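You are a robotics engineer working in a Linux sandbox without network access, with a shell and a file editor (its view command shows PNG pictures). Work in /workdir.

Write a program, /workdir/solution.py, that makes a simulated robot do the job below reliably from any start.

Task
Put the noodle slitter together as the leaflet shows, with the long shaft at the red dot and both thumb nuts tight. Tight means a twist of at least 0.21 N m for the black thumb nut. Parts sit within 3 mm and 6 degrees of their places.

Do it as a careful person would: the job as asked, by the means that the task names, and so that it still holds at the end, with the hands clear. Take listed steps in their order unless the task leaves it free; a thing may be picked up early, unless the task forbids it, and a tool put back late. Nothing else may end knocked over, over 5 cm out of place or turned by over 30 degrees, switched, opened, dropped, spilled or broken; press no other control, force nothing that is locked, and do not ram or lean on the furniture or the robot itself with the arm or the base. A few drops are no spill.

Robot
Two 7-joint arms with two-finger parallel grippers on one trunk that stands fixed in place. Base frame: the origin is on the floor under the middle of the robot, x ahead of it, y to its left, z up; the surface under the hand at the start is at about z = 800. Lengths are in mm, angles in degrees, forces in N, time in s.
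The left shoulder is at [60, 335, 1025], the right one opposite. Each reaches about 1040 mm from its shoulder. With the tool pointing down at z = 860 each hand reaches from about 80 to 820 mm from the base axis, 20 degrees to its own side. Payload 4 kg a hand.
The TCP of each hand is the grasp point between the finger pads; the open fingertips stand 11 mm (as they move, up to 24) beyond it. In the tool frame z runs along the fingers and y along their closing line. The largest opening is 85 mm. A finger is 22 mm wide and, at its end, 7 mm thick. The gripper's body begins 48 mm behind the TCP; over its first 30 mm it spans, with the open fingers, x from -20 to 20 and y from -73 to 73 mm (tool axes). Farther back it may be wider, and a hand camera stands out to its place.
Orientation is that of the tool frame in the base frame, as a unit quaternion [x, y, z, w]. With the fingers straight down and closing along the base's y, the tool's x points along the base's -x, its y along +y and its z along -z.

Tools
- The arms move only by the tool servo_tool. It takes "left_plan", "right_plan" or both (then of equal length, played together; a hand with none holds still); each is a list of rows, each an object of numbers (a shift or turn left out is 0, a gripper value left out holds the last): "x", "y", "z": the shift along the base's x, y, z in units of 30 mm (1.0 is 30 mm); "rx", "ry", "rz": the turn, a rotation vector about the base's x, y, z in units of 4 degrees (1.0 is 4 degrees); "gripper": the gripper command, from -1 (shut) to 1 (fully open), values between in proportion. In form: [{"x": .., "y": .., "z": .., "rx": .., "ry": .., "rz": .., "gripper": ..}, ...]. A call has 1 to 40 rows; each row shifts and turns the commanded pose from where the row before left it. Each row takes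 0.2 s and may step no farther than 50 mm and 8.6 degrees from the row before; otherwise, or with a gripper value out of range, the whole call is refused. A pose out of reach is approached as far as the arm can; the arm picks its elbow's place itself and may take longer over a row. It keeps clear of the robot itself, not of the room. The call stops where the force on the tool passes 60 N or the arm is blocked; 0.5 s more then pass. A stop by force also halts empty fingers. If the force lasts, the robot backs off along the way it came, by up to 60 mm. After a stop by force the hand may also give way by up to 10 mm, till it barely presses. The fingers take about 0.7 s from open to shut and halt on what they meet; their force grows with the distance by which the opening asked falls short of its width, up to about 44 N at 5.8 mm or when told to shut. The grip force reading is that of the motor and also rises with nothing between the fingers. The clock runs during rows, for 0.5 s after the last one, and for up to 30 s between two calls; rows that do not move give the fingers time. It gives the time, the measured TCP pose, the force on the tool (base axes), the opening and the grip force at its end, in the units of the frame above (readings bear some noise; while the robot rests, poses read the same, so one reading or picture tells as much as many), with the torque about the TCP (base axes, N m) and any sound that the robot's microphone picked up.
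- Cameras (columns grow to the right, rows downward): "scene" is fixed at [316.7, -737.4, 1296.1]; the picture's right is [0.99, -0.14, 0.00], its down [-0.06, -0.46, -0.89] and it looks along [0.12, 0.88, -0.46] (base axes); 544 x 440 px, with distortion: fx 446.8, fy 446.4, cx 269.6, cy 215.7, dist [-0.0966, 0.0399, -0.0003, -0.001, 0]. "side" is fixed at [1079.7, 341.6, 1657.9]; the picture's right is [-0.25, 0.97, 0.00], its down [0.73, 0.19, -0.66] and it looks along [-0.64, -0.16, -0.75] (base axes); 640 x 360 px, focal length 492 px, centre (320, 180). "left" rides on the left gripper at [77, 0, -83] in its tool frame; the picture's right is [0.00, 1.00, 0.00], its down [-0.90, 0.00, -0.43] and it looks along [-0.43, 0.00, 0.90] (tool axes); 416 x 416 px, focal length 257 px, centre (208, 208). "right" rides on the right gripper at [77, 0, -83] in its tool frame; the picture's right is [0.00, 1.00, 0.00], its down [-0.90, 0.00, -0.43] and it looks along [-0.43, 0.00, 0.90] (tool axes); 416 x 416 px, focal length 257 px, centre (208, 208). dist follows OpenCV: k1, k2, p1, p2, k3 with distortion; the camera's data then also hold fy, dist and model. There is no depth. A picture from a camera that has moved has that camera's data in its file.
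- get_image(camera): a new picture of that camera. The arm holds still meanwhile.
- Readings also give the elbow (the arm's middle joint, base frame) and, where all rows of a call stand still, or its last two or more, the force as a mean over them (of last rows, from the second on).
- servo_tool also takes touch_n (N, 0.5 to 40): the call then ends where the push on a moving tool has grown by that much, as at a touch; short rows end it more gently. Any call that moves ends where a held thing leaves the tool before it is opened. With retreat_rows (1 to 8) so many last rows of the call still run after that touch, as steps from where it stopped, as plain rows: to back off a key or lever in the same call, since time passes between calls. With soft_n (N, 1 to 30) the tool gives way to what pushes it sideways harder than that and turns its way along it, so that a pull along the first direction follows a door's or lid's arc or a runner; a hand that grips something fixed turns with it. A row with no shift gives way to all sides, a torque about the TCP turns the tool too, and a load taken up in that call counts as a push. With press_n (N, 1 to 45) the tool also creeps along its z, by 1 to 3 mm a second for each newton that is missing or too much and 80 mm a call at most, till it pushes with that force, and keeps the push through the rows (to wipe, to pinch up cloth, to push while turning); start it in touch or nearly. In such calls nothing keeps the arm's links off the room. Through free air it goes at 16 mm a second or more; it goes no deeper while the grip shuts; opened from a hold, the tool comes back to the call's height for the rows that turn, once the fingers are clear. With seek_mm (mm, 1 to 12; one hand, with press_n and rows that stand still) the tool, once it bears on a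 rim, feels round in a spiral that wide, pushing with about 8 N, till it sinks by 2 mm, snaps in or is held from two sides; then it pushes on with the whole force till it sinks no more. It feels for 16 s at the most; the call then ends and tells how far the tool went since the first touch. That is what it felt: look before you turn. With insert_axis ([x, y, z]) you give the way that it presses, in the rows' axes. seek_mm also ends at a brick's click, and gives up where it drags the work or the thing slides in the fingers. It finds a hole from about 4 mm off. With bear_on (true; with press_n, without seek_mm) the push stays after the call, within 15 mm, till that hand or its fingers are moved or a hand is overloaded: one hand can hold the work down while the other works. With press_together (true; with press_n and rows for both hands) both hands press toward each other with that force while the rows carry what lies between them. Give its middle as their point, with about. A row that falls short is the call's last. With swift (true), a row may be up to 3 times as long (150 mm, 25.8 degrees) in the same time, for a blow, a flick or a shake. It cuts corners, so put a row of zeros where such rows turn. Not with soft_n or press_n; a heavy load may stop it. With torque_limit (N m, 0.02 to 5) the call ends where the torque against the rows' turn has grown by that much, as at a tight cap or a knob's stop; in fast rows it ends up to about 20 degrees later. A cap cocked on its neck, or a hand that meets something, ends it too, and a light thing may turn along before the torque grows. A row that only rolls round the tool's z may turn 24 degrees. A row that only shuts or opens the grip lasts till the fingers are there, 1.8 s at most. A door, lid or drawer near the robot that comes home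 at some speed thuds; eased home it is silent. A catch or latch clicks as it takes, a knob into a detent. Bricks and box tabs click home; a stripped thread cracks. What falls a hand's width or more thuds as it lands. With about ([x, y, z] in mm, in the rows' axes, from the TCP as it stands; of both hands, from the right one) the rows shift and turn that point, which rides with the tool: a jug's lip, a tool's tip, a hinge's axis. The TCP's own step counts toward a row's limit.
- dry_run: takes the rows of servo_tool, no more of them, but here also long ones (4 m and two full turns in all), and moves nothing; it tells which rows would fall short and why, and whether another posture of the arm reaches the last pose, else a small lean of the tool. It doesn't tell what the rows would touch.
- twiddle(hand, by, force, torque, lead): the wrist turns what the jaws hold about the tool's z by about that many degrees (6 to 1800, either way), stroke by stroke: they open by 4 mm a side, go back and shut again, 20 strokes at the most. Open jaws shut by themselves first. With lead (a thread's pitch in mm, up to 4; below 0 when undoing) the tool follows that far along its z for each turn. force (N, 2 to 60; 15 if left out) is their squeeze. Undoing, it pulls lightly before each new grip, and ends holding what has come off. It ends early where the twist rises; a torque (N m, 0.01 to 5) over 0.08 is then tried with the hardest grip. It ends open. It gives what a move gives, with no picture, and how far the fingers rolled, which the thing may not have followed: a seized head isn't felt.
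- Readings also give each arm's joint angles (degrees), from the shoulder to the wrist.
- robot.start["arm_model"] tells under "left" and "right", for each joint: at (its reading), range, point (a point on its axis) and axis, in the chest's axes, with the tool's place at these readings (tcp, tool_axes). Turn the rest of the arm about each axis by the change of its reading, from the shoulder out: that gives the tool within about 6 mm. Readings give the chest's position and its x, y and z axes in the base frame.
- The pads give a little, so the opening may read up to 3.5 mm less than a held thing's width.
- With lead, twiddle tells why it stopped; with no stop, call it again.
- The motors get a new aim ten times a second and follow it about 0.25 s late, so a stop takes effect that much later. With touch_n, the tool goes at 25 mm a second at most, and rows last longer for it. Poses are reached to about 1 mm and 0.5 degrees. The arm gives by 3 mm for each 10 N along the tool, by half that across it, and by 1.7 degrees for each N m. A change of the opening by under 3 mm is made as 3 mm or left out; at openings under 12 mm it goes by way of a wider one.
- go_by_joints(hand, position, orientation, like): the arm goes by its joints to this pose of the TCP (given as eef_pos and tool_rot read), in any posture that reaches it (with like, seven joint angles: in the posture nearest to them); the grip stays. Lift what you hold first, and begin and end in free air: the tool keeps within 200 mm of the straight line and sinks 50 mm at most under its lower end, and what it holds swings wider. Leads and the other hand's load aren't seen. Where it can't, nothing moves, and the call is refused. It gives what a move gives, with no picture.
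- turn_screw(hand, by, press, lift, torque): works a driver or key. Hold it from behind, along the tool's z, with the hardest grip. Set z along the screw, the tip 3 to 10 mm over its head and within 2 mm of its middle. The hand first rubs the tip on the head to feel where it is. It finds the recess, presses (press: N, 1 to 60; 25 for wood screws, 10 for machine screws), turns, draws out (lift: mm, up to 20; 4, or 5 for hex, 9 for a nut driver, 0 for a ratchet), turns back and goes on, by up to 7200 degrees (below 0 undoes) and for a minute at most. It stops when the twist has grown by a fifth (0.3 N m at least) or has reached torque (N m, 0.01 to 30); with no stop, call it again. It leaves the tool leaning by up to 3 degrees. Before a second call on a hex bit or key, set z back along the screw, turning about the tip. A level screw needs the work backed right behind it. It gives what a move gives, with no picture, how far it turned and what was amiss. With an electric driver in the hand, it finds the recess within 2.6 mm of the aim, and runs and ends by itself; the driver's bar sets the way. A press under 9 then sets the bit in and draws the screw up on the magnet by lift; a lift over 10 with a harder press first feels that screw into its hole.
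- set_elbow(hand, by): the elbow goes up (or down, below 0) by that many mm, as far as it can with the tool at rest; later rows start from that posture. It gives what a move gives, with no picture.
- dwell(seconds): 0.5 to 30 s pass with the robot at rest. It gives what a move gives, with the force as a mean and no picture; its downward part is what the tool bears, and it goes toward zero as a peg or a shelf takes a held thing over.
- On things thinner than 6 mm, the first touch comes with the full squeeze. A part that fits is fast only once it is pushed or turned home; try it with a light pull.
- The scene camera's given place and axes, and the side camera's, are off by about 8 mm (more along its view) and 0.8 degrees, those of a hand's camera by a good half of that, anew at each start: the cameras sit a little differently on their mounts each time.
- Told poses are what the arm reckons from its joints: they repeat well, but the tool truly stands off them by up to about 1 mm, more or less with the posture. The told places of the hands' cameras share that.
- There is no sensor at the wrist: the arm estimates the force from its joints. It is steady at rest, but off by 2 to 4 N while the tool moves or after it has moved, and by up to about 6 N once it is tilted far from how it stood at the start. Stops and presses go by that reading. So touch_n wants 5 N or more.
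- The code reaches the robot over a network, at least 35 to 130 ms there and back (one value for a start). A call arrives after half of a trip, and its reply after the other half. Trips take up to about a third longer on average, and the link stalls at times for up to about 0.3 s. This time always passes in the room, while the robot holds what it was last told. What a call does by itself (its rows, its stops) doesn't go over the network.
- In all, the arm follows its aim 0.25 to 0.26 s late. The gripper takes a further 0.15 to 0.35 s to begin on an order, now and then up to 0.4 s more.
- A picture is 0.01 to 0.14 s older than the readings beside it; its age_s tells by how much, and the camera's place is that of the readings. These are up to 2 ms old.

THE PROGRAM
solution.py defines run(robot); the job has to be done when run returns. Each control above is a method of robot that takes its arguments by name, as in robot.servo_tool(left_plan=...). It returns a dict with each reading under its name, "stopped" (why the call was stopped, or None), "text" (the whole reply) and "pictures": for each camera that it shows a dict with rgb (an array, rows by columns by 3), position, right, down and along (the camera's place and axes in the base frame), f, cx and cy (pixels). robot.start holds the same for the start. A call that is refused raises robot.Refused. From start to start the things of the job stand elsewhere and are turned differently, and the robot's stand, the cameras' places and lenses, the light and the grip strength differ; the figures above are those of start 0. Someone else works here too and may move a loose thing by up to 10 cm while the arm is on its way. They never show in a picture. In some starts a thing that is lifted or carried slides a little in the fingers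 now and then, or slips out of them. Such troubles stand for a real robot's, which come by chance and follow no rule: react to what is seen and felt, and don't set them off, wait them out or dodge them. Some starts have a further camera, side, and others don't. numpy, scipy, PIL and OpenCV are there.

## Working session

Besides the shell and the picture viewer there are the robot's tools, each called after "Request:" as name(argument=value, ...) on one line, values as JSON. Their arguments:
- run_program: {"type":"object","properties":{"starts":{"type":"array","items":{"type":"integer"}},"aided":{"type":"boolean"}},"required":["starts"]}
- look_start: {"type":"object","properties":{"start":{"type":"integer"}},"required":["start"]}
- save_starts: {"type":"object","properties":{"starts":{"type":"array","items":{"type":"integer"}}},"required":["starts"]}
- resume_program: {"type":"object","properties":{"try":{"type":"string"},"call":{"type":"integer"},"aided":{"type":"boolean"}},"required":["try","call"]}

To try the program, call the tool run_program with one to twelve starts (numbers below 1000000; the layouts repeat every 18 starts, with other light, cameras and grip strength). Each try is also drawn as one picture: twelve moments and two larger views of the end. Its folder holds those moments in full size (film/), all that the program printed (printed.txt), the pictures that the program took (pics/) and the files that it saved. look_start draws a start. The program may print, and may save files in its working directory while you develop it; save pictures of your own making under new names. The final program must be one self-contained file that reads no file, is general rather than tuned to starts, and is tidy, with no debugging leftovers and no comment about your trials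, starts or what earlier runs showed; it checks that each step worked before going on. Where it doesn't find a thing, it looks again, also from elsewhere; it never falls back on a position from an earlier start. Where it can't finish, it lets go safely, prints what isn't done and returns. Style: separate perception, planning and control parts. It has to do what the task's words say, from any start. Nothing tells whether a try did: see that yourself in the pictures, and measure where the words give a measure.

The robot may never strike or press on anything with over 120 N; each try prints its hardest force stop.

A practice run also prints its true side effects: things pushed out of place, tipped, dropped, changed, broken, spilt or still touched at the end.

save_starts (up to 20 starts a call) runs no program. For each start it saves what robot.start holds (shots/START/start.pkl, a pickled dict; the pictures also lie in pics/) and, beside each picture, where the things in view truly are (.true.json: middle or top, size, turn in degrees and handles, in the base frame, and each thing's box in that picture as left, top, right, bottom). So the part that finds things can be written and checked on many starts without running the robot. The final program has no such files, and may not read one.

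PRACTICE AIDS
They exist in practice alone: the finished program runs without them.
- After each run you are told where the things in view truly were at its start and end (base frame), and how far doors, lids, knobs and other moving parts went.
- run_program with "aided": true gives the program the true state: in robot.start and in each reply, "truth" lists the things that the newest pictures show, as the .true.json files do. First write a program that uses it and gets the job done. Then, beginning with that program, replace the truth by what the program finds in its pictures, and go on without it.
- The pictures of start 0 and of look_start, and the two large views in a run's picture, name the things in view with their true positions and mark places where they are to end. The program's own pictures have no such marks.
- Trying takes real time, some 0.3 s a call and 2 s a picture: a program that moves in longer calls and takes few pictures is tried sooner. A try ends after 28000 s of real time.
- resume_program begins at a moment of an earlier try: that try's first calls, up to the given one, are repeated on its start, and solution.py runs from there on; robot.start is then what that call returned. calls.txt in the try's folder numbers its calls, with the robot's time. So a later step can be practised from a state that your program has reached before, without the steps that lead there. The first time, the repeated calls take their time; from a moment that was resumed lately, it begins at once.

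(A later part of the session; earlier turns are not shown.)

```bash
cd /workdir; cat src/a_head.py src/b_shapes.py
```

```text
"""Assembles the noodle slitter as its leaflet shows.

The file has four parts: shapes of the things, perception, planning and control.
Lengths are in mm, angles in degrees and forces in N; places are in the robot's base frame.
"""
from copy import copy
from dataclasses import dataclass, field
from itertools import product, takewhile

import cv2
import numpy as np
from scipy.optimize import least_squares, minimize
from scipy.spatial import KDTree
from scipy.spatial.transform import Rotation

UP = np.array([0.0, 0.0, 1.0])


class Trouble(Exception):
    """A step did not work out."""


def wrap(angle, period=360.0):
    """The angle brought to within half a period of zero."""
    return (angle + period / 2) % period - period / 2


def bearing(vector):
    return float(np.degrees(np.arctan2(vector[1], vector[0])))


def heading(angle):
    return np.array([np.cos(np.radians(angle)), np.sin(np.radians(angle)), 0.0])


def turned(yaw):
    return Rotation.from_euler("z", yaw, degrees=True)


def span(a, b):
    """The level distance between two places."""
    return float(np.hypot(a[0] - b[0], a[1] - b[1]))


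# ======================================================================================
# Shapes: each thing in its own frame, with z = 0 on its underside
# ======================================================================================

def segment(a, b, pitch):
    """Points along a straight edge, and its direction at each."""
    a, b = np.array(a, float), np.array(b, float)
    length = np.linalg.norm(b - a)
    count = max(1, int(length / pitch))
    steps = (np.arange(count) + 0.5)[:, None] / count
    return a + steps * (b - a), np.tile((b - a) / length, (count, 1))


def circle(x, y, z, radius, pitch):
    """Points round a level circle, and its direction at each."""
    angles = np.linspace(0, 2 * np.pi, max(16, int(2 * np.pi * radius / pitch)), endpoint=False)
    cos, sin, zero = np.cos(angles), np.sin(angles), np.zeros(len(angles))
    return np.c_[x + radius * cos, y + radius * sin, z + zero], np.c_[-sin, cos, zero]


def crossing(start, step, low, high):
    """The stretch of each line start + t * step that lies between low and high."""
    step = np.where(np.abs(step) < 1e-9, 1e-9, step)
    a, b = (low - start) / step, (high - start) / step
    return np.minimum(a, b), np.maximum(a, b)


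@dataclass
class Rod:
    """An upright cylinder; `shows` names which of its top, foot and sides make clean edges."""
    x: float
    y: float
    radius: float
    low: float
    high: float
    shows: str = "top foot sides"

    def edges(self, eye, pitch):
        found = [circle(self.x, self.y, z, self.radius, pitch)
                 for name, z in (("top", self.high), ("foot", self.low)) if name in self.shows]
        away = span(eye, (self.x, self.y))
        if "sides" in self.shows and away > 3 * self.radius:
            toward, spread = bearing(eye[:2] - [self.x, self.y]), np.degrees(np.arccos(self.radius / away))
            for angle in (toward - spread, toward + spread):
                foot = [self.x, self.y, self.low] + self.radius * heading(angle)
                found.append(segment(foot, foot + (self.high - self.low) * UP, 1.5 * pitch))
        return found

    def hides(self, points, eye, skin):
        sight, start = eye - points, points[:, :2] - [self.x, self.y]
        enter, leave = crossing(points[:, 2], sight[:, 2], self.low - skin, self.high + skin)
        a = (sight[:, :2] ** 2).sum(1) + 1e-9
        b = (sight[:, :2] * start).sum(1)
        gap = b * b - a * ((start ** 2).sum(1) - (self.radius + skin) ** 2)
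        root = np.sqrt(np.maximum(gap, 0))
        enter = np.maximum(np.maximum(enter, (-b - root) / a), 0)
        return (gap > 0) & (enter < np.minimum(np.minimum(leave, (-b + root) / a), 1))

    def hull(self):
        return np.vstack([circle(self.x, self.y, z, self.radius, 6)[0]
                          for z in np.linspace(self.low, self.high, 2 + int((self.high - self.low) / 10))])


@dataclass
class Block:
    """A box between two corners; its edges keep `trim` away from rounded corners."""
    low: tuple
    high: tuple
    shows: str = "top foot"
    trim: float = 0.0

    def rim(self, z, pitch, trim):
        (x0, y0, _), (x1, y1, _) = self.low, self.high
        return ([segment((x0 + trim, y, z), (x1 - trim, y, z), pitch) for y in (y0, y1)]
                + [segment((x, y0 + trim, z), (x, y1 - trim, z), pitch) for x in (x0, x1)])

    def edges(self, eye, pitch):
        return [edge for name, z in (("top", self.high[2]), ("foot", self.low[2])) if name in self.shows
                for edge in self.rim(z, 1.5 * pitch, self.trim)]

    def hides(self, points, eye, skin):
        enter, leave = crossing(points, eye - points, np.array(self.low) - skin, np.array(self.high) + skin)
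        return np.maximum(enter.max(1), 0) < np.minimum(leave.min(1), 1)

    def hull(self):
        counts = 2 + (np.subtract(self.high, self.low) / 10).astype(int)
        return np.stack(np.meshgrid(*map(np.linspace, self.low, self.high, counts)), -1).reshape(-1, 3)


class Marking:
    """Edges on a face, such as the mouth of a hole; they hide nothing."""

    def __init__(self, *curves):
        self.curves = list(curves)

    def edges(self, eye, pitch):
        return self.curves

    def hides(self, points, eye, skin):
        return np.zeros(len(points), bool)

    def hull(self):
        return np.vstack([points for points, _ in self.curves])[::4]


def spot(x, y, z, radius):
    return Marking(circle(x, y, z, radius, 1.5))


def square(z, side):
    return Marking(*Block((-side / 2, -side / 2, z), (side / 2, side / 2, z)).rim(z, 0.6, 0.5))


def teeth(z):
    corners = [(17.0, -11.0), (17.0, -6.0), (20.0, -4.6), (22.3, -1.4), (22.3, 1.4), (20.0, 4.6), (17.0, 6.0), (17.0, 11.0)]
    outline = [radius * heading(tooth + angle) + z * UP
               for tooth in np.arange(0, 360, TOOTH_PITCH) for radius, angle in corners]
    return Marking(*[segment(a, b, 1.2) for a, b in zip(outline, outline[1:]) if span(a, b) > 1.2])


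TOOTH_PITCH = 22.5
DISC_HEIGHT, STACK_PITCH = 12.0, 12.2
BASE_TOP, SOCKET_TOP, SHOULDER_TOP, PLATE_TOP, STUD_TOP = 14.0, 26.0, 102.0, 112.0, 129.0
BUSH_LEVEL, CRANK_LEVEL = 102.5, 122.0
SOCKET_X = {"long shaft": 20.0, "short shaft": -20.0}
POST_X = (75.0, -75.0)
RED_DOT = (20.0, -34.0, BASE_TOP)
LEAFLET_SIZE = (440.0, 310.0)
RACK_TOP = 28.0
RACK_PLACES = {"short shaft": (-60.0, 0.0, 6.0), "long shaft": (-10.0, 0.0, 6.0), "crank": (50.0, 0.0, 28.0)}
KNOB_IN_RACK = (110.0, 0.0, 70.0)
COUNT = {"short shaft": 1, "long shaft": 1, "ring": 5, "spacer": 5, "gear": 2, "plate": 1, "bush": 2, "nut": 2,
         "crank": 1}
HEIGHT = {"ring": 12.0, "spacer": 12.0, "gear": 12.0, "bush": 18.0, "nut": 16.0, "plate": 10.0,
          "short shaft": 109.0, "long shaft": 129.0, "crank": 22.0, "frame": BASE_TOP, "rack": RACK_TOP,
          "round tip": 0.0, "square tip": 0.0, "stud tip": 0.0}
WIDTH = {"ring": 46.0, "spacer": 32.0, "gear": 44.5, "bush": 26.0, "nut": 30.0, "plate": 40.0,
         "short shaft": 12.0, "long shaft": 12.0, "crank": 22.0}
DISCS = ("spacer", "gear", "bush", "nut", "ring")
TIPS = {"short shaft": "round tip", "long shaft": "square tip"}
SHAPES = {
    "ring": [Rod(0, 0, 22.8, 0, 11.3, "foot sides"), spot(0, 0, 12, 22.4), spot(0, 0, 12, 6.1)],
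    "spacer": [Rod(0, 0, 15.8, 0, 12), spot(0, 0, 12, 6.1)],
    "gear": [Rod(0, 0, 16.9, 0, 12, ""), teeth(12), spot(0, 0, 12, 6.1)],
    "bush": [Rod(0, 0, 12.7, 9.5, 18), Rod(0, 0, 8.5, 0, 9.5, "foot"), *[spot(0, 0, z, 6.0) for z in (0, 18)]],
    "nut": [Rod(0, 0, 14.6, 5, 16), Rod(0, 0, 8, 0, 5, "foot"), *[spot(0, 0, z, 4.0) for z in (0, 16)]],
    "plate": [Block((-92, -20, 0), (92, 20, 10), trim=8),
              *[spot(x, 0, 10, 9.2) for x in SOCKET_X.values()], *[spot(x, 0, 10, 4.4) for x in POST_X]],
    "short shaft": [Rod(0, 0, 5.9, 0, 106.5, "foot sides"), Rod(0, 0, 3.8, 106.5, 109, "top")],
    "long shaft": [Rod(0, 0, 5.9, 0, 107, "foot sides"), Block((-4, -4, 107), (4, 4, 127.5), ""), square(129, 4.7)],
    "round tip": [Rod(0, 0, 5.9, -14, -2.3, "top sides"), Rod(0, 0, 3.8, -2.3, 0, "top")],
    "square tip": [Block((-3.9, -3.9, -14), (3.9, 3.9, -1.6), ""), square(-1.6, 7.8), square(0, 4.7)],
    "stud tip": [Rod(0, 0, 3.9, -6, -1.3, "top"), Rod(0, 0, 2.75, -1.3, 0, "top")],
    "crank": [Rod(0, 0, 11, 0, 22, "top"), square(22, 8.6), Block((12, -6, 12), (52, 6, 18), "top", 1),
              Rod(60, 0, 9.2, 18, 56, "top sides")],
    "frame": [Block((-95, -44.6, 0), (95, 44.6, BASE_TOP - 0.5), "top"), spot(*RED_DOT, 6.6),
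              Block((-36, -15, BASE_TOP), (36, 15, SOCKET_TOP), "top"),
              *[spot(x, 0, SOCKET_TOP, 6.0) for x in SOCKET_X.values()],
              *[Rod(x, 0, 7.4, BASE_TOP, SHOULDER_TOP, "top sides") for x in POST_X],
              *[Rod(x, 0, 3.9, SHOULDER_TOP, STUD_TOP - 1.3, "") for x in POST_X],
              *[spot(x, 0, STUD_TOP, 2.75) for x in POST_X]],
    "rack": [Block((-85, -30, 0), (85, 30, RACK_TOP))],
}


@dataclass(eq=False)
class Body:
    """A thing of a known shape at a place."""
    kind: str
    pos: np.ndarray
    rot: Rotation = field(default_factory=Rotation.identity)

    @property
    def yaw(self):
        return bearing(self.rot.apply([1, 0, 0]))

    @property
    def tilt(self):
        return float(np.degrees(np.arccos(np.clip(self.rot.apply(UP)[2], -1, 1))))

    @property
    def top(self):
        return self.at((0, 0, HEIGHT[self.kind]))

    @property
    def middle(self):
        return self.at((0, 0, HEIGHT[self.kind] / 2))

    def at(self, points):
        return self.rot.apply(points) + self.pos

    def local(self, points):
        return self.rot.inv().apply(np.asarray(points, float) - self.pos)

    def out_of(self, pos, rot):
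        """The body, so far given in the axes that stand at pos and rot, in the base frame."""
        return Body(self.kind, pos + rot.apply(self.pos), rot * self.rot)

    def into(self, pos, rot):
        """The body in the axes that stand at pos and rot."""
        return Body(self.kind, rot.inv().apply(self.pos - pos), rot.inv() * self.rot)

    def copy(self):
        return Body(self.kind, self.pos.copy(), self.rot)

    def hides(self, points, eye, skin):
        points, eye = self.local(points), self.local(eye)
        return np.any([piece.hides(points, eye, skin) for piece in SHAPES[self.kind]], axis=0)

    def holds(self, points):
        """Which of the points lie well inside it."""
        return self.hides(points, points + 1e-3 * UP, -2.0)

    def edges(self, eye, pitch=2.0):
        """The points of its edges that face the eye, and the edges' directions."""
        curves = [curve for piece in SHAPES[self.kind] for curve in piece.edges(self.local(eye), pitch)]
        points = self.at(np.vstack([curve[0] for curve in curves]))
        directions = self.rot.apply(np.vstack([curve[1] for curve in curves]))
        facing = ~self.hides(points, eye, -0.2)
        return points[facing], directions[facing]

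    def pieces(self):
        """Points that span each of its convex pieces."""
        return [self.at(piece.hull()) for piece in SHAPES[self.kind]]

    def hull(self):
        return np.vstack(self.pieces())


FINGERS_DOWN = Rotation.from_quat([0, 1, 0, 0])
CAMERA_AXES = Rotation.from_euler("ZYX", [90, 0, -25.5], degrees=True).as_matrix()


def attitude(yaw, lean=0.0):
    """The tool pointing down, its camera looking toward `yaw`, its fingers leaning that way by `lean`."""
    return Rotation.from_euler("ZY", [yaw, -lean], degrees=True) * FINGERS_DOWN


def fingertip(opening):
    """How far the fingertips stand beyond the TCP."""
    return float(np.interp(opening, [0, 21, 32, 42, 53, 64, 75, 85], [24.3, 24.1, 23.5, 22.3, 20.6, 17.8, 14.5, 11]))


def hand_boxes(opening):
    """Opposite corners of boxes that enclose the hand, its camera and the wrist, in the tool frame."""
    tip, half = fingertip(opening), opening / 2
    boxes = [((-20, -73, -78), (20, 73, -40)), ((-52, -45, -115), (100, 45, -72)), ((-55, -55, -400), (78, 55, -115))]
    for x, out, low, high in ((11, 9, tip - 14, tip), (11, 15, tip - 38, tip - 14), (19, 27, -48, tip - 35)):
        boxes += [((-x, half, low), (x, half + out, high)), ((-x, -half - out, low), (x, -half, high))]
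    return np.array(boxes, float)


def hand_outline(opening):
    """Corners of the convex pieces of the hand that its camera sees, in the tool frame."""
    tip, half = fingertip(opening), opening / 2
    pieces = [[(x, y, z) for x in (-16, 16) for y in (-35, 35) for z in (-48, -58)]]
    for side in (-1, 1):
        pad = ((half, tip - 1), (half + 7, tip - 1), (half + 12, tip - 14), (half + 15, tip - 38), (half, tip - 38))
        pieces.append([(x, side * y, z) for x in (-10.5, 10.5) for y, z in pad])
        links = ((14, half, tip - 38), (14, half + 26, tip - 34), (20, 75, -58), (20, half / 2, -58))
        pieces.append([(front * x, side * y, z) for front in (-1, 1) for x, y, z in links])
    return [np.array(piece, float) for piece in pieces]
```

```bash
cd /workdir; sed -n 1,420p src/c_see.py
```

```text
# ======================================================================================
# Perception
# ======================================================================================

class View:
    """A hand camera's picture, placed with the correction `mount` (shift, then turn, in camera axes).

    `hand` holds the corners of the convex pieces that ride with the tool and hide the room."""

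    def __init__(self, picture, mount, tool_pos, hand):
        self.rgb = cv2.GaussianBlur(np.asarray(picture["rgb"], np.float32), (0, 0), 0.6)
        self.tone = np.log(self.rgb + 40)
        self.focal = picture["f"]
        self.centre = np.array([picture["cx"], picture["cy"]]) - 0.5
        self.told_eye = np.array(picture["position"], float)
        self.told_axes = Rotation.from_matrix(
            np.column_stack([picture[name] for name in ("right", "down", "along")])).as_matrix()
        self.tool_rot = Rotation.from_matrix(self.told_axes @ CAMERA_AXES.T)
        self.tool_pos, self.hand = np.array(tool_pos, float), hand
        self.remount(mount)

    def remount(self, mount):
        self.eye = self.told_eye + self.told_axes @ mount[:3]
        self.axes = self.told_axes @ Rotation.from_rotvec(mount[3:]).as_matrix()
        self.maps = {}

    def project(self, points):
        local = (points - self.eye) @ self.axes
        return local[..., :2] / np.maximum(local[..., 2:], 1.0) * self.focal + self.centre

    def ray(self, pixels):
        flat = (np.asarray(pixels, float) - self.centre) / self.focal
        return np.concatenate([flat, np.ones_like(flat[..., :1])], -1) @ self.axes.T

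    @property
    def clear(self):
        """1 where the picture shows the room, 0 on the hand and at the border."""
        if "clear" not in self.maps:
            hidden = self.shadow([self.tool_pos + self.tool_rot.apply(piece) for piece in self.hand])
            hidden[[0, -1]] = hidden[:, [0, -1]] = 1
            self.maps["clear"] = 1 - cv2.dilate(hidden, np.ones((7, 7), np.uint8))
        return self.maps["clear"]

    def shadow(self, pieces):
        """1 where the picture would show these convex pieces, 0 elsewhere."""
        mask = np.zeros(self.rgb.shape[:2], np.float32)
        for piece in pieces:
            cv2.fillConvexPoly(mask, cv2.convexHull(self.project(piece).round().astype(np.int32)), 1)
        return mask

    @property
    def colours(self):
        """Per pixel, from 0 to 1: how blue, red, yellow and dark it is beside the white table."""
        if "colours" not in self.maps:
            pixels = self.rgb[self.clear > 0][::7]
            grey = pixels[np.ptp(pixels, axis=1) < 0.3 * pixels.max(1)]
            grey = grey if len(grey) > 100 else pixels
            white = np.median(grey[grey.sum(1) >= np.median(grey.sum(1))], axis=0)
            r, g, b = np.moveaxis(self.rgb / white, 2, 0)
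            level = np.maximum(np.maximum(r, g), b) + 0.08
            self.maps["colours"] = np.dstack([
                ramp((b - r) / level, 0.15, 0.35),
                ramp((r - g) / level, 0.2, 0.35) * ramp((g - b) / level, 0.25, 0.12),
                ramp((g - b) / level, 0.1, 0.2) * ramp((r - g) / level, -0.05, 0.02),
                ramp(level, 0.65, 0.45) * ramp(np.abs(r - b) / level, 0.25, 0.15)]).astype(np.float32)
        return self.maps["colours"]

    @property
    def streaks(self):
        """Per pixel, from 0 to 1: how sharply the tone changes there, as it does all over a polished rod."""
        if "streaks" not in self.maps:
            slope = sum(cv2.Sobel(self.tone.mean(2), cv2.CV_32F, dx, 1 - dx, scale=1 / 8) ** 2 for dx in (1, 0))
            self.maps["streaks"] = cv2.GaussianBlur(slope / (slope + 0.06 ** 2), (0, 0), 0.8)
        return self.maps["streaks"]

    def without(self, pieces):
        """The same view, with these convex pieces left out of what it shows."""
        ahead = [piece[(piece - self.eye) @ self.axes[:, 2] > 30] for piece in pieces]
        view = copy(self)
        view.hand = self.hand + [self.tool_rot.inv().apply(piece - self.tool_pos) for piece in ahead if len(piece) > 2]
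        view.maps = {"colours": self.colours}
        return view

    def sample(self, image, pixels):
        pixels = np.asarray(pixels, np.float32)
        grid = pixels if pixels.ndim == 3 else pixels[None]
        values = cv2.remap(image, grid[..., 0], grid[..., 1], cv2.INTER_LINEAR, borderMode=cv2.BORDER_CONSTANT)
        return values if pixels.ndim == 3 else values[0]


BLUE, RED, YELLOW, DARK = range(4)


def ramp(value, start, end):
    return np.clip((value - start) / (end - start), 0, 1)


# ---- Fitting shapes to the edges in pictures ------------------------------------------

def visible_edges(body, view, others):
    """The body's edge points that the view shows, their pixels, and the normals in the picture."""
    points, directions = body.edges(view.eye)
    pixels = view.project(points)
    shown = (view.sample(view.clear, pixels) > 0.99) & ((points - view.eye) @ view.axes[:, 2] > 20)
    for other in others:
        if other is not body and shown.any() and span(other.pos, body.pos) < 300:
            shown &= ~other.hides(points, view.eye, -0.2 if span(other.pos, body.pos) < 100 else 1.0)
    along = view.project(points + 0.1 * directions) - pixels
    along /= np.linalg.norm(along, axis=1, keepdims=True) + 1e-12
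    return points[shown], pixels[shown], np.c_[-along[:, 1], along[:, 0]][shown]


def nearest_edges(view, pixels, normals, reach):
    """For each pixel the offset along its normal to the likeliest edge, and how plain that edge is."""
    offsets = np.arange(-2 * reach - 1.5, 2 * reach + 1.6, 0.5)
    line = pixels[:, None] + offsets[None, :, None] * normals[:, None]
    aside = np.c_[normals[:, 1], -normals[:, 0]][:, None]
    profile = sum(view.sample(view.tone, line + shift * aside) for shift in (-0.8, 0, 0.8)) / 3
    slope = np.linalg.norm(profile[:, 2:] - profile[:, :-2], axis=2)
    slope *= view.sample(view.clear, line)[:, 1:-1] > 0.99
    before, middle, after = slope[:, :-2], slope[:, 1:-1], slope[:, 2:]
    plain = middle ** 2 / (middle ** 2 + 0.07 ** 2)
    merit = ((middle >= before) & (middle > after)) * plain * middle ** 0.3
    merit = merit * np.exp(-0.5 * (offsets[2:-2] / reach) ** 2)
    rows, best = np.arange(len(pixels)), merit.argmax(1)
    a, b, c = before[rows, best], middle[rows, best], after[rows, best]
    offset = offsets[2:-2][best] + 0.25 * np.clip((a - c) / np.minimum(a - 2 * b + c, -1e-6), -1, 1)
    return offset, plain[rows, best] * (merit[rows, best] > 0)


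def edge_equations(body, view, others, reach):
    """Offsets to the seen edges, their weights, and their slopes by the body's pose and the camera's mount."""
    points, pixels, normals = visible_edges(body, view, others)
    if len(points) < 8:
        return None
    offset, plain = nearest_edges(view, pixels, normals, reach)
    local = (points - view.eye) @ view.axes
    slope = np.c_[normals, -(normals * local[:, :2]).sum(1) / local[:, 2]] * view.focal / local[:, 2:]
    in_room = slope @ view.axes.T
    by_pose = np.c_[in_room, np.cross(points - body.top, in_room)]
    by_mount = np.c_[-slope, np.cross(slope, local)]
    return offset, plain / (1 + (offset / (0.6 * reach)) ** 2), by_pose, by_mount


def shift_body(body, step):
    pivot, turn = body.top, Rotation.from_rotvec(step[3:])
    body.pos, body.rot = pivot + step[:3] + turn.apply(body.pos - pivot), turn * body.rot


def fit(body, views, leeway, others=(), yaw=0.0, reaches=(4, 3, 2, 1.5, 1, 1)):
    """Moves the body onto its edges and tells how well they match.

    `leeway` holds the expected errors: along, then about the x, y and z axes turned by `yaw`."""
    scale = np.kron(np.eye(2), turned(yaw).as_matrix()) * np.r_[leeway[:3], np.radians(leeway[3:])]
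    moved = np.zeros(6)
    for reach in reaches:
        normal, pull = np.eye(6), -moved
        for view in views:
            equations = edge_equations(body, view, others, reach)
            if equations:
                offset, weight, slopes = equations[0], equations[1], equations[2] @ scale
                normal += slopes.T @ (slopes * weight[:, None])
                pull = pull + slopes.T @ (offset * weight)
        step = np.linalg.solve(normal, pull)
        moved += step
        shift_body(body, scale @ step)
    return match(body, views, others)


def match(body, views, others=()):
    """The share of the body's visible edges that the pictures bear out."""
    marks = []
    for view in views:
        _, pixels, normals = visible_edges(body, view, others)
        if len(pixels) >= 8:
            offset, plain = nearest_edges(view, pixels, normals, 1.0)
            marks.append(plain * np.exp(-0.5 * (offset / 0.8) ** 2))
    return float(np.concatenate(marks).mean()) if marks else 0.0


ON_TABLE = (10, 10, 0, 0, 0, 10)
IN_RACK = (0.5, 0.5, 0.3, 0.05, 0.05, 2)


# ---- Searching a level plane for shapes -----------------------------------------------

def onto_level(points, eye, z):
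    """Where the lines from the eye through the points meet the level plane at height z."""
    sight = points - eye
    return eye + sight * ((z - eye[2]) / sight[..., 2:])


class Plan:
    """Several views merged on the level plane at height z, as seen from above."""

    def __init__(self, views, low, high, z, cell):
        self.low, self.cell, self.z = np.array(low[:2], float), cell, z
        xs, ys = np.meshgrid(np.arange(low[0], high[0], cell), np.arange(low[1], high[1], cell))
        grid = np.dstack([xs, ys, np.full(xs.shape, z)])
        self.edges = np.zeros(xs.shape + (2,), np.float32)
        self.colours = np.zeros(xs.shape + (4,), np.float32)
        total = np.zeros(xs.shape, np.float32)
        for view in views:
            pixels = view.project(grid)
            sight = grid - view.eye
            steep = -sight[..., 2] / np.linalg.norm(sight, axis=2)
            clear = cv2.erode(view.sample(view.clear, pixels), np.ones((3, 3), np.uint8)) > 0.99
            weight = (clear * (sight @ view.axes[:, 2] > 20) * (steep > 0.55) * steep ** 6).astype(np.float32)
            tone = view.sample(view.tone, pixels)
            gx, gy = (cv2.Sobel(tone, cv2.CV_32F, dx, 1 - dx, scale=1 / 8) for dx in (1, 0))
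            xx, yy, xy = (gx * gx).sum(2), (gy * gy).sum(2), (gx * gy).sum(2)
            self.edges += np.dstack([xx - yy, 2 * xy]) * (weight / (xx + yy + 0.04 ** 2))[..., None]
            self.colours += view.sample(view.colours, pixels) * weight[..., None]
            total += weight
        self.seen = total > 0
        self.edges /= total[..., None] + 1e-6
        self.colours /= total[..., None] + 1e-6

    def places(self, cells):
        return self.low + self.cell * np.asarray(cells, float)

    def keep_to(self, outline, margin=0.0):
        """Leaves what lies outside the convex outline, or within the margin of it, out of all searches."""
        inside, corners = np.zeros(self.seen.shape, np.uint8), ((outline - self.low) / self.cell).round().astype(np.int32)
        cv2.fillConvexPoly(inside, corners, 1)
        cv2.polylines(inside, [corners], True, 0, 1 + int(2 * margin / self.cell))
        self.seen &= inside > 0
        return self

    def offsets(self, radius):
        steps = np.arange(-int(radius / self.cell + 2), int(radius / self.cell + 2) + 1) * self.cell
        return np.meshgrid(steps, steps)

    def mean(self, colour, mask):
        kernel = mask.astype(np.float32) / mask.sum()
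        return cv2.filter2D(self.colours[..., colour], -1, kernel, borderType=cv2.BORDER_CONSTANT)

    def band(self, colour, inner, outer):
        """Everywhere, the share of the colour between two radii."""
        radius = np.hypot(*self.offsets(outer))
        return self.mean(colour, (radius >= inner) & (radius <= outer))

    def outline(self, curves, yaw=0.0):
        """Everywhere, how well edges run along these curves, turned by yaw."""
        points, directions = (turned(yaw).apply(np.vstack(part)) for part in zip(*curves))
        size = len(self.offsets(np.abs(points[:, :2]).max())[0])
        cells = (points[:, :2] / self.cell).round().astype(int) + size // 2
        double = 2 * np.arctan2(directions[:, 1], directions[:, 0])
        score = 0
        for layer, values in enumerate((-np.cos(double), -np.sin(double))):
            kernel = np.zeros((size, size), np.float32)
            np.add.at(kernel, (cells[:, 1], cells[:, 0]), values / len(values))
            score = score + cv2.filter2D(self.edges[..., layer], -1, kernel, borderType=cv2.BORDER_CONSTANT)
        return score

    def likeness(self, body, eye):
        """Everywhere, how well edges run as the body's would from this eye, were its middle seen there."""
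        points, directions = body.edges(eye, 1.0)
        ends = [points, points + 0.1 * directions, body.middle[None]]
        flat, ahead, middle = (onto_level(end, eye, self.z) for end in ends)
        return self.outline([(flat - middle, ahead - flat)])

    def peaks(self, score, least, apart=25.0):
        """Places and values of the score's peaks, best first."""
        score, found = score * self.seen, []
        while len(found) < 20 and score.max() > least:
            row, column = np.unravel_index(score.argmax(), score.shape)
            found.append((np.r_[self.places([column, row]), self.z], float(score.max())))
            cv2.circle(score, (int(column), int(row)), int(apart / self.cell), 0, -1)
        return found


def disc_score(plan, kind):
    """Everywhere, from 0 to 1: how much it looks like the top of a round part of this kind."""
    radius = WIDTH[kind] / 2
    if kind == "ring":
        rim, bore = (plan.outline([circle(0, 0, 0, r, 0.5)]) for r in (radius, 6.6))
        return 0.8 * rim + 0.4 * bore - sum(plan.band(colour, 9, 18) for colour in (BLUE, RED, YELLOW))
    colour, inner = {"spacer": (BLUE, 8), "gear": (RED, 8), "bush": (YELLOW, 7), "nut": (DARK, 0)}[kind]
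    inside = plan.band(colour, inner, min(radius - 1, 18))
    return inside - 1.5 * plan.band(colour, radius + 4, radius + 8)


def find_discs(plan, kind, least=0.45):
    return [(Body(kind, place - HEIGHT[kind] * UP), score)
            for place, score in plan.peaks(disc_score(plan, kind), least)]


def find_oblong(plan, kind):
    """The likeliest poses of the frame, the plate or the rack, up to half a turn."""
    curves = [curve for piece in SHAPES[kind] for curve in piece.edges(UP * 1e3, 1.0)
              if np.allclose(curve[0][:, 2], HEIGHT[kind], atol=1)]
    best, best_yaw = np.full(plan.seen.shape, -1, np.float32), np.zeros(plan.seen.shape)
    xs, ys = plan.offsets(115)
    for yaw in np.arange(0, 180, 3.0):
        score = plan.outline(curves, yaw)
        if kind != "plate":
            along, across = (np.abs(xs * np.cos(a) + ys * np.sin(a)) for a in np.radians([yaw, yaw + 90]))
            colour, length, breadth = (DARK, 36, 15) if kind == "frame" else (YELLOW, 85, 30)
            beyond = np.maximum(along - length, across - breadth)
            contrast = plan.mean(colour, beyond < -1) - plan.mean(colour, (beyond > 8) & (beyond < 20))
            score = 0.7 * score + 0.4 * contrast
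        best_yaw[score > best] = yaw
        best = np.maximum(best, score)
    found = []
    for place, score in plan.peaks(best, 0.3, 60)[:4]:
        column, row = ((place[:2] - plan.low) / plan.cell).round().astype(int)
        found.append((Body(kind, place - HEIGHT[kind] * UP, turned(best_yaw[row, column])), score))
    return found


def colour_at(views, point, colour):
    """How strongly the views show the colour at a point."""
    pixels = [(view, view.project(point[None])) for view in views]
    values = [view.sample(view.colours, pixel)[0, colour] for view, pixel in pixels
              if view.sample(view.clear, pixel)[0] > 0.99]
    return float(np.mean(values)) if values else 0.0


def find_table(views, table):
    """The outline of the table top, as far as it lies in the work space."""
    plan = Plan(views, WORK_LOW, WORK_HIGH, table, 4.0)
    white = (plan.seen & (plan.colours.sum(2) < 0.25)).astype(np.uint8)
    white = cv2.morphologyEx(white, cv2.MORPH_OPEN, np.ones((7, 7), np.uint8))
    outlines = cv2.findContours(white, cv2.RETR_EXTERNAL, cv2.CHAIN_APPROX_SIMPLE)[0]
    if not outlines:
        raise Trouble("the table is not in view")
    return plan.places(cv2.convexHull(max(outlines, key=cv2.contourArea))[:, 0])


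def textured_points(views):
    """Places of the features that two views agree on."""
    sift, matcher = cv2.SIFT_create(contrastThreshold=0.02), cv2.BFMatcher()
    features = [sift.detectAndCompute(view.rgb.mean(2).astype(np.uint8), view.clear.astype(np.uint8))
                for view in views]
    features = [(view, *found) for view, found in zip(views, features) if len(found[0]) > 2]
    places = [np.zeros((0, 3))]
    for k, (one, keys_one, looks_one) in enumerate(features):
        for other, keys_other, looks_other in features[:k]:
            pairs = [a for a, b in matcher.knnMatch(looks_one, looks_other, k=2) if a.distance < 0.8 * b.distance]
            if not pairs:
                continue
            a = one.ray([keys_one[pair.queryIdx].pt for pair in pairs])
            b = other.ray([keys_other[pair.trainIdx].pt for pair in pairs])
            normal, base = np.cross(a, b), other.eye - one.eye
            size = np.linalg.norm(normal, axis=1) + 1e-9
            depth = (np.cross(base, b) * normal).sum(1) / size ** 2
            good = (np.abs(normal @ base) / size < 2) & (size > 0.15) & (depth > 80) & (depth < 700)
            places.append(one.eye + depth[good, None] * a[good])
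    return np.vstack(places)


def find_leaflet(views, table):
    """Points that cover the leaflet on its sloping stand, or None."""
    points = textured_points(views)
    points = points[points[:, 2] > table + 10]
    if len(points) < 20:
        return None
    trios = points[np.random.default_rng(0).integers(len(points), size=(600, 3))]
    normals = np.cross(trios[:, 1] - trios[:, 0], trios[:, 2] - trios[:, 0])
    normals /= np.linalg.norm(normals, axis=1, keepdims=True) + 1e-9
    on_plane = np.abs(np.einsum("tk,tpk->tp", normals, points[None] - trios[:, :1])) < 3
    on_plane &= ((np.abs(normals[:, 2]) > 0.2) & (np.abs(normals[:, 2]) < 0.8))[:, None]
    points = points[on_plane[on_plane.sum(1).argmax()]]
    if len(points) < 20:
        return None
    middle = points.mean(0)
    normal = np.linalg.svd(points - middle, full_matrices=False)[2][2]
    across = np.cross(UP, normal) / np.hypot(normal[0], normal[1])
    slope = np.cross(normal, across)
    sideways = (points - middle) @ across
    near = sideways[np.abs(sideways - np.median(sideways)) < LEAFLET_SIZE[0] * 0.8]
    foot = middle + across * np.percentile(near, [2, 98]).mean() + slope * (table - middle[2]) / slope[2]
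    return np.array([foot + across * a + slope * np.sign(slope[2]) * b
                     for a in np.linspace(-0.5, 0.5, 30) * LEAFLET_SIZE[0]
                     for b in np.linspace(0, 1, 22) * LEAFLET_SIZE[1]])


# ---- Calibrating a hand camera --------------------------------------------------------

MOUNT_LEEWAY = np.r_[5.0, 5.0, 9.0, np.radians([0.6, 0.6, 0.6])]
WORK_LOW, WORK_HIGH = (150, -520), (920, 820)


def rough_mount(views, table):
    """A first estimate of the camera's mount, from the coloured parts that several views show."""
    places, sightings = [], []
    for view in views:
        view.remount(np.zeros(6))
        plan = Plan([view], view.eye - 330, view.eye + 330, table + DISC_HEIGHT, 1.5)
        for kind in ("spacer", "gear"):
            for body, _ in find_discs(plan, kind, 0.55):
                index = next((k for k, place in enumerate(places) if span(place, body.pos) < 30), len(places))
                if index == len(places):
                    places.append(body.top)
                sightings.append((view, index, view.project(body.top)))

    def errors(values):
        for view in views:
            view.remount(values[:6] * MOUNT_LEEWAY)
        points = np.c_[values[7:].reshape(-1, 2), np.full(len(places), table + DISC_HEIGHT + 10 * values[6])]
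        return np.concatenate([values[:7]] + [view.project(points[k]) - pixel for view, k, pixel in sightings])

    start = np.r_[np.zeros(7), np.ravel([place[:2] for place in places])]
    values = least_squares(errors, start, loss="soft_l1").x
    errors(values)
    return values[:6] * MOUNT_LEEWAY, table + 10 * values[6]


def refine_mount(mount, views, bodies, rise):
    """Fits the mount and the bodies on the table to all views, the table being `rise` higher than thought."""
    scale = np.r_[MOUNT_LEEWAY, np.tile([10, 10, 0.2], len(bodies))]
    tall = [body for body in bodies if body.kind in ("frame", "rack")]
    for reach in (2, 1.5, 1, 1, 1):
        normal, pull = np.diag(1 / scale ** 2), -np.r_[mount, np.zeros(3 * len(bodies))] / scale ** 2
        for k, body in enumerate(bodies):
            columns = np.r_[0:6, 6 + 3 * k:9 + 3 * k]
            for view in views:
                equations = edge_equations(body, view, tall, reach)
                if equations:
```

```bash
cd /workdir; sed -n 421,800p src/c_see.py
```

```text
                    offset, weight, by_pose, by_mount = equations
                    slopes = np.c_[by_mount, by_pose[:, [0, 1, 5]]]
                    normal[np.ix_(columns, columns)] += slopes.T @ (slopes * weight[:, None])
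                    pull[columns] += slopes.T @ ((offset - rise * by_pose[:, 2]) * weight)
        step = np.linalg.solve(normal, pull)
        mount = mount + step[:6]
        for view in views:
            view.remount(mount)
        for body, (x, y, yaw) in zip(bodies, step[6:].reshape(-1, 3)):
            shift_body(body, np.array([x, y, rise, 0, 0, yaw]))
        rise = 0.0
    return mount


# ---- Fallen parts ---------------------------------------------------------------------

COLOURS = {"spacer": [BLUE], "gear": [RED], "bush": [YELLOW, DARK], "nut": [DARK]}
RESTING_TILTS = {"ring": (0, 90), "spacer": (0, 90), "gear": (0, 90), "bush": (0, 66, 90, 180), "nut": (0, 37, 90, 180),
                 "plate": (0,), "short shaft": (0, 90), "long shaft": (0, 90), "crank": (11, 151)}
LEANING_TILTS = {"ring": range(0, 91, 15), "spacer": range(0, 91, 15), "gear": range(0, 91, 15),
                 "bush": range(0, 181, 22), "nut": range(0, 181, 22), "plate": (0, 8, 16), "crank": (0, 25),
                 "short shaft": (30, 50, 65, 75, 83, 90), "long shaft": (30, 50, 65, 75, 83, 90)}


def fallen_turns(kind, tilts):
    """Attitudes with these tilts toward all sides, close enough together for a search."""
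    step = 15 if kind in DISCS else 5
    counts = [max(1, round(360 * np.sin(np.radians(tilt)) / step)) if kind in (*DISCS, *TIPS) else 360 // step
              for tilt in tilts]
    angles = [(0, tilt, yaw) for tilt, count in zip(tilts, counts) for yaw in np.arange(count) * 360 / count]
    if kind == "crank":
        angles += [(roll, 0, yaw) for roll in (90, -90) for yaw in range(0, 360, step)]
    return Rotation.from_euler("xyz", angles, degrees=True)


def about_middle(kind, middle, rot):
    return Body(kind, middle - rot.apply((0, 0, HEIGHT[kind] / 2)), rot)


def reversed_end(body):
    return about_middle(body.kind, body.middle, body.rot * Rotation.from_euler("x", np.pi))


def stray_candidates(kind, turns, heights, views, near, table):
    """For each attitude the place near this one at which the part fits all views best; the best ones first."""
    radius, steps = 55 + HEIGHT[kind] / 4, np.arange(-1, 1, 0.025)
    plans = [Plan([view], near - radius - 90, near + radius + 90, table + 12, 1.25) for view in views]
    for plan in plans:
        plan.edges = cv2.GaussianBlur(plan.edges, (0, 0), 1.0)
    tints = [0.4 * sum(plan.band(colour, 0, WIDTH[kind] / 2) for colour in COLOURS.get(kind, [])[:1]) for plan in plans]
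    shifts = np.stack(np.meshgrid(radius * steps, radius * steps, heights), -1).reshape(len(steps), -1, 3)
    found = []
    for rot in turns:
        body = about_middle(kind, np.r_[near[:2], 0], rot)
        body.pos[2] += table - body.hull()[:, 2].min()
        middles, score = body.middle + shifts, -0.001 * shifts[..., 2]
        for view, plan, tint in zip(views, plans, tints):
            cells = (onto_level(middles, view.eye, plan.z)[..., :2] - plan.low) / plan.cell
            score = score + view.sample(plan.likeness(body, view.eye) + tint, cells) / len(views)
        best = np.unravel_index(score.argmax(), score.shape)
        found.append((score[best], about_middle(kind, middles[best], rot)))
    return [body for _, body in sorted(found, key=lambda pair: -pair[0])]


def colour_match(body, views):
    """How well the body's outline agrees with the patch of its colour, from 0 to 1."""
    both = either = 1e-6
    for view in views:
        shadow, patch = view.shadow(body.pieces()), view.colours[..., COLOURS[body.kind]].sum(2).clip(0, 1)
        window = cv2.dilate(shadow, np.ones((15, 15), np.uint8)) * view.clear
        both += (np.minimum(shadow, patch) * window).sum()
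        either += (np.maximum(shadow, patch) * window).sum()
    return float(both / either)


def streak_match(shaft, views):
    """How much streakier than its surroundings the shaft's round part is, and its foot than its other end."""
    length, axis = HEIGHT[shaft.kind], shaft.rot.apply(UP)
    along, across = np.meshgrid(np.arange(-7, length + 7.1, 2.0), np.arange(-10.5, 10.6, 1.0))
    beyond, aside = np.maximum(-along, along - length), np.abs(across)
    weights = (beyond < 0) * (aside < 6) * np.where(along > 108, 0.5, 1.0) - ((beyond > 2) | (aside > 7))
    ends = (beyond < -2) * (beyond > -20) * (aside < 4) * np.sign(length / 2 - along)
    strip = 0
    for view in views:
        side = np.cross(axis, shaft.middle - view.eye)
        pixels = view.project(shaft.pos + along[..., None] * axis + across[..., None] * side / np.linalg.norm(side))
        strip = strip + view.sample(view.clear, pixels) * (view.sample(view.streaks, pixels) - 0.35) / len(views)
    return tuple(2.5 * float((strip * mask).sum() / np.abs(mask).sum()) for mask in (weights, ends))


def fit_streaks(shaft, views, leeway):
    """Moves a shaft onto the band of its reflections, its smooth square end first; tells how well it matches."""
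    scale = np.diag(leeway)[:, np.flatnonzero(leeway)] * 0.7

    def moved(values):
        step = scale @ values
        return about_middle(shaft.kind, shaft.middle + step[:3], Rotation.from_rotvec(step[3:], degrees=True) * shaft.rot)

    simplex = np.vstack([np.full(scale.shape[1], -0.5), np.eye(scale.shape[1])])
    best = moved(minimize(lambda values: -streak_match(moved(values), views)[0], simplex[0], method="Nelder-Mead",
                          options={"initial_simplex": simplex, "xatol": 0.1, "fatol": 1e-3}).x)
    score, foot_first = streak_match(best, views)
    if shaft.kind == "long shaft" and foot_first < 0:
        best = reversed_end(best)
    shaft.pos, shaft.rot = best.pos, best.rot
    return score


def fit_stray(part, views, bare, leeway, others):
    """Moves a fallen part to where the views show it, and tells how well they match; `bare` leave out other parts."""
    if part.kind in TIPS and part.tilt > 1:
        return fit_streaks(part, bare, leeway)
    if part.kind == "gear":
        find_turn(part, views[0], others)
    score = fit(part, views, leeway, others)
    return (score + colour_match(part, bare)) / 2 if part.kind in COLOURS else score


# ---- The scene ------------------------------------------------------------------------

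TURNS = {"gear": np.arange(-TOOTH_PITCH / 2, TOOTH_PITCH / 2, 2.0), "crank": np.arange(-60, 61, 3.0)}
LEAST_MATCH, FRAME_MATCH = 0.3, 0.42
EXPECTED_MATCH, SURE_MATCH = 0.38, 0.54
STRAY_MATCH, PLAIN_MATCH = 0.4, 0.64


class Scene:
    """What is known of the table and the things on it."""

    def __init__(self, table):
        self.table = table
        self.outline = self.frame = self.rack = None
        self.leaflet = np.zeros((0, 3))
        self.background = 0.0
        self.frame_yaws = []
        self.loose = []
        self.built = []
        self.tried = []

    def on_frame(self, part):
        return part.out_of(self.frame.pos, self.frame.rot)

    def bodies(self):
        return [body for body in (self.frame, self.rack) if body] + self.loose + list(map(self.on_frame, self.built))

    def obstacles(self, but=None):
        return np.vstack([self.leaflet] + [body.hull() for body in self.bodies() if body is not but])

    def taken(self, place, margin):
        """Whether a known thing stands within the margin of this place."""
        return bool((np.linalg.norm(self.obstacles()[:, :2] - place[:2], axis=1) < margin).any())

    def take_stock(self, views):
        """Finds all things anew."""
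        if self.outline is None:
            self.outline = find_table(views, self.table)
        plans = {kind: Plan(views, WORK_LOW, WORK_HIGH, self.table + HEIGHT[kind], 2.0).keep_to(self.outline)
                 for kind in ("ring", "nut", "rack")}
        plans.update(dict.fromkeys(("frame", "plate", "spacer", "gear"), plans["ring"]), bush=plans["nut"])
        self.loose = []
        self.frame = self.find_ended(views, plans["frame"], "frame", RED_DOT, self.frame)
        if not self.frame:
            raise Trouble("the frame is not in sight")
        self.steady_frame()
        self.rack = self.find_ended(views, plans["rack"], "rack", KNOB_IN_RACK, self.rack)
        built = [part.kind for part in self.built]
        if self.rack:
            racked = [Body(kind, np.array(place)).out_of(self.rack.pos, self.rack.rot)
                      for kind, place in RACK_PLACES.items() if kind not in built]
            self.loose = [part for part in racked if fit(part, views, IN_RACK, racked + [self.rack]) > LEAST_MATCH]
        if "plate" not in built:
            self.add_best(views, find_oblong(plans["plate"], "plate"), 1)
        for kind in DISCS:
            self.add_best(views, find_discs(plans[kind], kind), COUNT[kind] - built.count(kind))

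    def add_best(self, views, candidates, count):
        known = self.bodies()
        for body, _ in candidates:
            body.pos[2] = self.table
        rated = [(score + fit(body, views, ON_TABLE, known), body) for body, score in candidates
                 if not self.taken(body.pos, 9) and score > 0.45]
        rated.sort(key=lambda pair: -pair[0])
        self.loose += [body for rating, body in rated[:count] if rating > 0.9]

    def find_ended(self, views, plan, kind, red_mark, before):
        """The frame or the rack, turned the way that it was before, or else the way that its red mark shows."""
        candidates = find_oblong(plan, kind)
        if not candidates or candidates[0][1] < 0.45:
            return before
        body = candidates[0][0]
        body.pos[2] = self.table
        ways = [body, Body(kind, body.pos, turned(body.yaw + 180))]
        body = max(ways, key=lambda way: colour_at(views, way.at(red_mark), RED)
                   + bool(before and abs(wrap(way.yaw - before.yaw)) < 60))
        fit(body, views, ON_TABLE)
        return body

    def steady_frame(self):
        """Gives the frame the median of its last measured yaws, as far as they agree with the newest."""
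        yaw = self.frame.yaw
        self.frame_yaws = [old for old in self.frame_yaws[-8:] if abs(wrap(old - yaw)) < 1.5] + [yaw]
        self.frame.rot = turned(yaw + np.median(wrap(np.array(self.frame_yaws) - yaw)))

    def refit_frame(self, view, in_front):
        """Fits the frame to a close view, past a thing in front; tells whether it is still about where it was."""
        before = self.frame.copy()
        if fit(self.frame, [view], ON_TABLE, self.bodies() + [in_front]) < FRAME_MATCH:
            self.frame = before
            return False
        self.steady_frame()
        return True

    def trim_frame(self, view, in_front):
        """Like refit_frame, for a view that shows too little of the frame to tell its yaw."""
        others = self.bodies() + [in_front]
        return fit(self.frame, [view], (1, 1, 0, 0, 0, 0), others, reaches=(1.5, 1.5, 1, 1)) > LEAST_MATCH

    def find_built(self, place, view, least):
        """The part that the view shows at or above this place on the frame, in the frame's axes, or None."""
        others = self.bodies()
        if place.kind in TIPS:
            shaft = self.on_frame(place)
            tip_match = find_tip(TIPS[place.kind], shaft.top, view, 2.5)[1]
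            return place if min(tip_match, fit(shaft, [view], (1, 1, 1, 1, 1, 0), others)) > 0.8 * least else None
        rated = []
        heights = {"nut": (0, 6, 12), "plate": (0, 9, 18, 27)}.get(place.kind, (0, 12))
        for height in heights:
            part = self.on_frame(Body(place.kind, place.pos + height * UP, place.rot))
            if part.kind in TURNS:
                find_turn(part, view, others)
            score = fit(part, [view], (1, 1, 2, 1, 1, 5), others)
            seen = part.into(self.frame.pos, self.frame.rot)
            if score > least and span(seen.pos, place.pos) < 4 and -5 < seen.pos[2] - place.pos[2] < heights[-1] + 4:
                rated.append((score + 0.15 * (height == 0), seen))
        return max(rated, key=lambda pair: pair[0])[1] if rated else None

    def lacking(self):
        """The kinds of which fewer parts are known than the leaflet needs."""
        known = [part.kind for part in self.loose + self.built]
        return [kind for kind, count in COUNT.items() for _ in range(count - known.count(kind))]

    def clutter(self, views):
        """A plan of the table, and on it how much the views show that belongs to none of the known things."""
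        known = [piece for body in self.bodies() for piece in body.pieces()] + [self.leaflet]
        plan = Plan([view.without(known) for view in views], WORK_LOW, WORK_HIGH, self.table + 6, 2.0)
        inside = cv2.erode(plan.keep_to(self.outline, 10).seen.astype(np.uint8), np.ones((3, 3), np.uint8))
        return plan, cv2.GaussianBlur((np.linalg.norm(plan.edges, axis=2) + plan.colours.max(2)) * inside, (0, 0), 5)

    def note_background(self, views):
        self.background = cv2.dilate(self.clutter(views)[1], np.ones((5, 5), np.uint8))

    def unexplained(self, views):
        """Places at which something unknown has come to lie, the plainest first."""
        plan, clutter = self.clutter(views)
        return [place for place, _ in plan.peaks(clutter - self.background, 0.1, 70)]

    def find_stray(self, kind, views, near):
        """How well a part of this kind matches close to `near`, lying on the table or on other things, and that part."""
        others = self.bodies()
        bare = [view.without([piece for body in self.loose for piece in body.pieces()]) for view in views]
        searches = [(RESTING_TILTS[kind], [0.0], (3, 3, 0, 0, 0, 5), 0.08)]
        if self.taken(near, 60 + HEIGHT[kind] / 2):
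            searches.append((LEANING_TILTS[kind], np.arange(0, 30, 3.0), (3, 3, 3, 5, 5, 5), 0.0))
        rated = [(0.0, None)]
        for tilts, heights, leeway, bonus in searches:
            found = stray_candidates(kind, fallen_turns(kind, tilts), heights, bare, near, self.table)
            kinds_of_rest = list({round(body.tilt): body for body in reversed(found)}.values())
            for body in dict.fromkeys(found[:8] + kinds_of_rest):
                score = fit_stray(body, views, bare, leeway, others)
                if self.has_room(body) and (bonus or self.props(body)):
                    rated.append((score + bonus, body))
            if max(score for score, _ in rated) > PLAIN_MATCH:
                break
        self.rated = rated
        return max(rated, key=lambda pair: pair[0])

    def has_room(self, part):
        """Whether the part keeps out of the table and of the known things."""
        hull = part.hull()
        return hull[:, 2].min() > self.table - 3 and not any(other.holds(hull).mean() > 0.1 for other in self.bodies())

    def props(self, part):
        """Whether a known thing is close enough to the part to hold it up."""
        return KDTree(self.obstacles()).query(part.hull())[0].min() < 8

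    def in_rack(self, part):
        return part.kind in RACK_PLACES and part.hull()[:, 2].min() > self.table + 4

    def refit_loose(self, part, view):
        """Fits a loose part to a close view; tells whether it is still about where it was."""
        others = self.bodies()
        if part.kind in DISCS:
            plan = Plan([view], part.pos - 70, part.pos + 70, part.top[2], 0.8)
            near = [body for body, _ in find_discs(plan, part.kind, 0.35) if span(body.pos, part.pos) < 20]
            if not near:
                return False
            part.pos = np.r_[near[0].pos[:2], self.table]
            if part.kind == "gear":
                find_turn(part, view, others)
        elif self.in_rack(part):
            placed = [(body, body.into(self.rack.pos, self.rack.rot)) for body in self.loose if self.in_rack(body)]
            if fit(self.rack, [view], ON_TABLE, others) < LEAST_MATCH:
                return False
            for body, place in placed:
                moved = place.out_of(self.rack.pos, self.rack.rot)
                body.pos, body.rot = moved.pos, moved.rot
            return fit(part, [view], IN_RACK, others, reaches=(2, 1.5, 1, 1)) > LEAST_MATCH
        return fit(part, [view], ON_TABLE, others) > LEAST_MATCH


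def find_load(held, view, yaw):
    """How a thing sits in fingers that close across `yaw`; `held` is how it was taken up."""
    if held.kind == "gear":
        find_turn(held, view, [])
    spin = 3.0 if held.kind in ("gear", "crank") else 0.0
    firm, slid = held.copy(), held.copy()
    firm_match = fit(firm, [view], (0, 0.5, 0.1 * (held.kind == "gear"), 0, 0, spin), yaw=yaw)
    slid_match = fit(slid, [view], (0.3, 0.5, 2.0, 0.2, 2.0, spin), yaw=yaw, reaches=(8, 6, 4, 3, 2, 1.5, 1, 1))
    if max(firm_match, slid_match) < LEAST_MATCH:
        raise Trouble(f"the {held.kind} does not sit well in the fingers")
    sagged = slid.pos[2] < firm.pos[2] - 1.8 or slid.tilt > firm.tilt + 5
    return slid if sagged and slid_match > firm_match + 0.1 else firm


def find_tip(kind, near, view, within):
    """The top of a shaft or stud, looked for within a distance of `near`, and how well it matches."""
    plan = Plan([view], near - within - 12, near + within + 12, near[2], 0.4)
    rows, columns = np.indices(plan.seen.shape)
    plan.seen &= np.linalg.norm(plan.places(np.dstack([columns, rows])) - near[:2], axis=2) < within
    candidates = []
    for yaw in np.arange(0, 90, 6.0) if kind == "square tip" else [0.0]:
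        points, directions = Body(kind, near, turned(yaw)).edges(view.eye, 0.4)
        flat = onto_level(points, view.eye, near[2]) - near
        level = np.abs(directions[:, 2]) < 0.5
        score = plan.outline([(flat[level], directions[level])])
        candidates += [(value, Body(kind, place, turned(yaw))) for place, value in plan.peaks(score, 0.02, 2.0)[:3]]
    tips = [tip for _, tip in sorted(candidates, key=lambda pair: -pair[0])[:5]]
    rated = [(fit(tip, [view], (1, 1, 0, 0, 0, 5), reaches=(1.2, 1, 1)), tip) for tip in tips]
    score, tip = max(rated, key=lambda pair: pair[0], default=(0.0, None))
    if tip and kind == "square tip":
        tip.rot = turned(square_yaw(tip.pos, 3.6, view))
        score = fit(tip, [view], (1, 1, 0, 0, 0, 1), reaches=(1, 1))
    return tip, score


def square_yaw(middle, radius, view):
    """The turn of a level square, from the way that edges run within the radius of its middle."""
    xs, ys = np.meshgrid(*[np.arange(-radius - 1, radius + 1.1, 0.25)] * 2)
    patch = view.sample(view.tone, view.project(middle + np.dstack([xs, ys, 0 * xs]))).sum(2)
    gy, gx = np.gradient(patch)
    slope = (gx + 1j * gy)[np.hypot(xs, ys) < radius]
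    return float(np.degrees(np.angle((slope ** 4 / (np.abs(slope) + 1e-9)).sum())) / 4)


def find_turn(body, view, others):
    """Turns a gear or the crank about its axis till it matches the picture best."""
    start, others = body.rot, [other for other in others if other is not body]

    def rating(turn):
        return fit(Body(body.kind, body.pos, start * turned(turn)), [view], (1, 1, 0, 0, 0, 1), others,
                   reaches=(2, 1.5, 1))

    body.rot = start * turned(max(TURNS[body.kind], key=rating))
```

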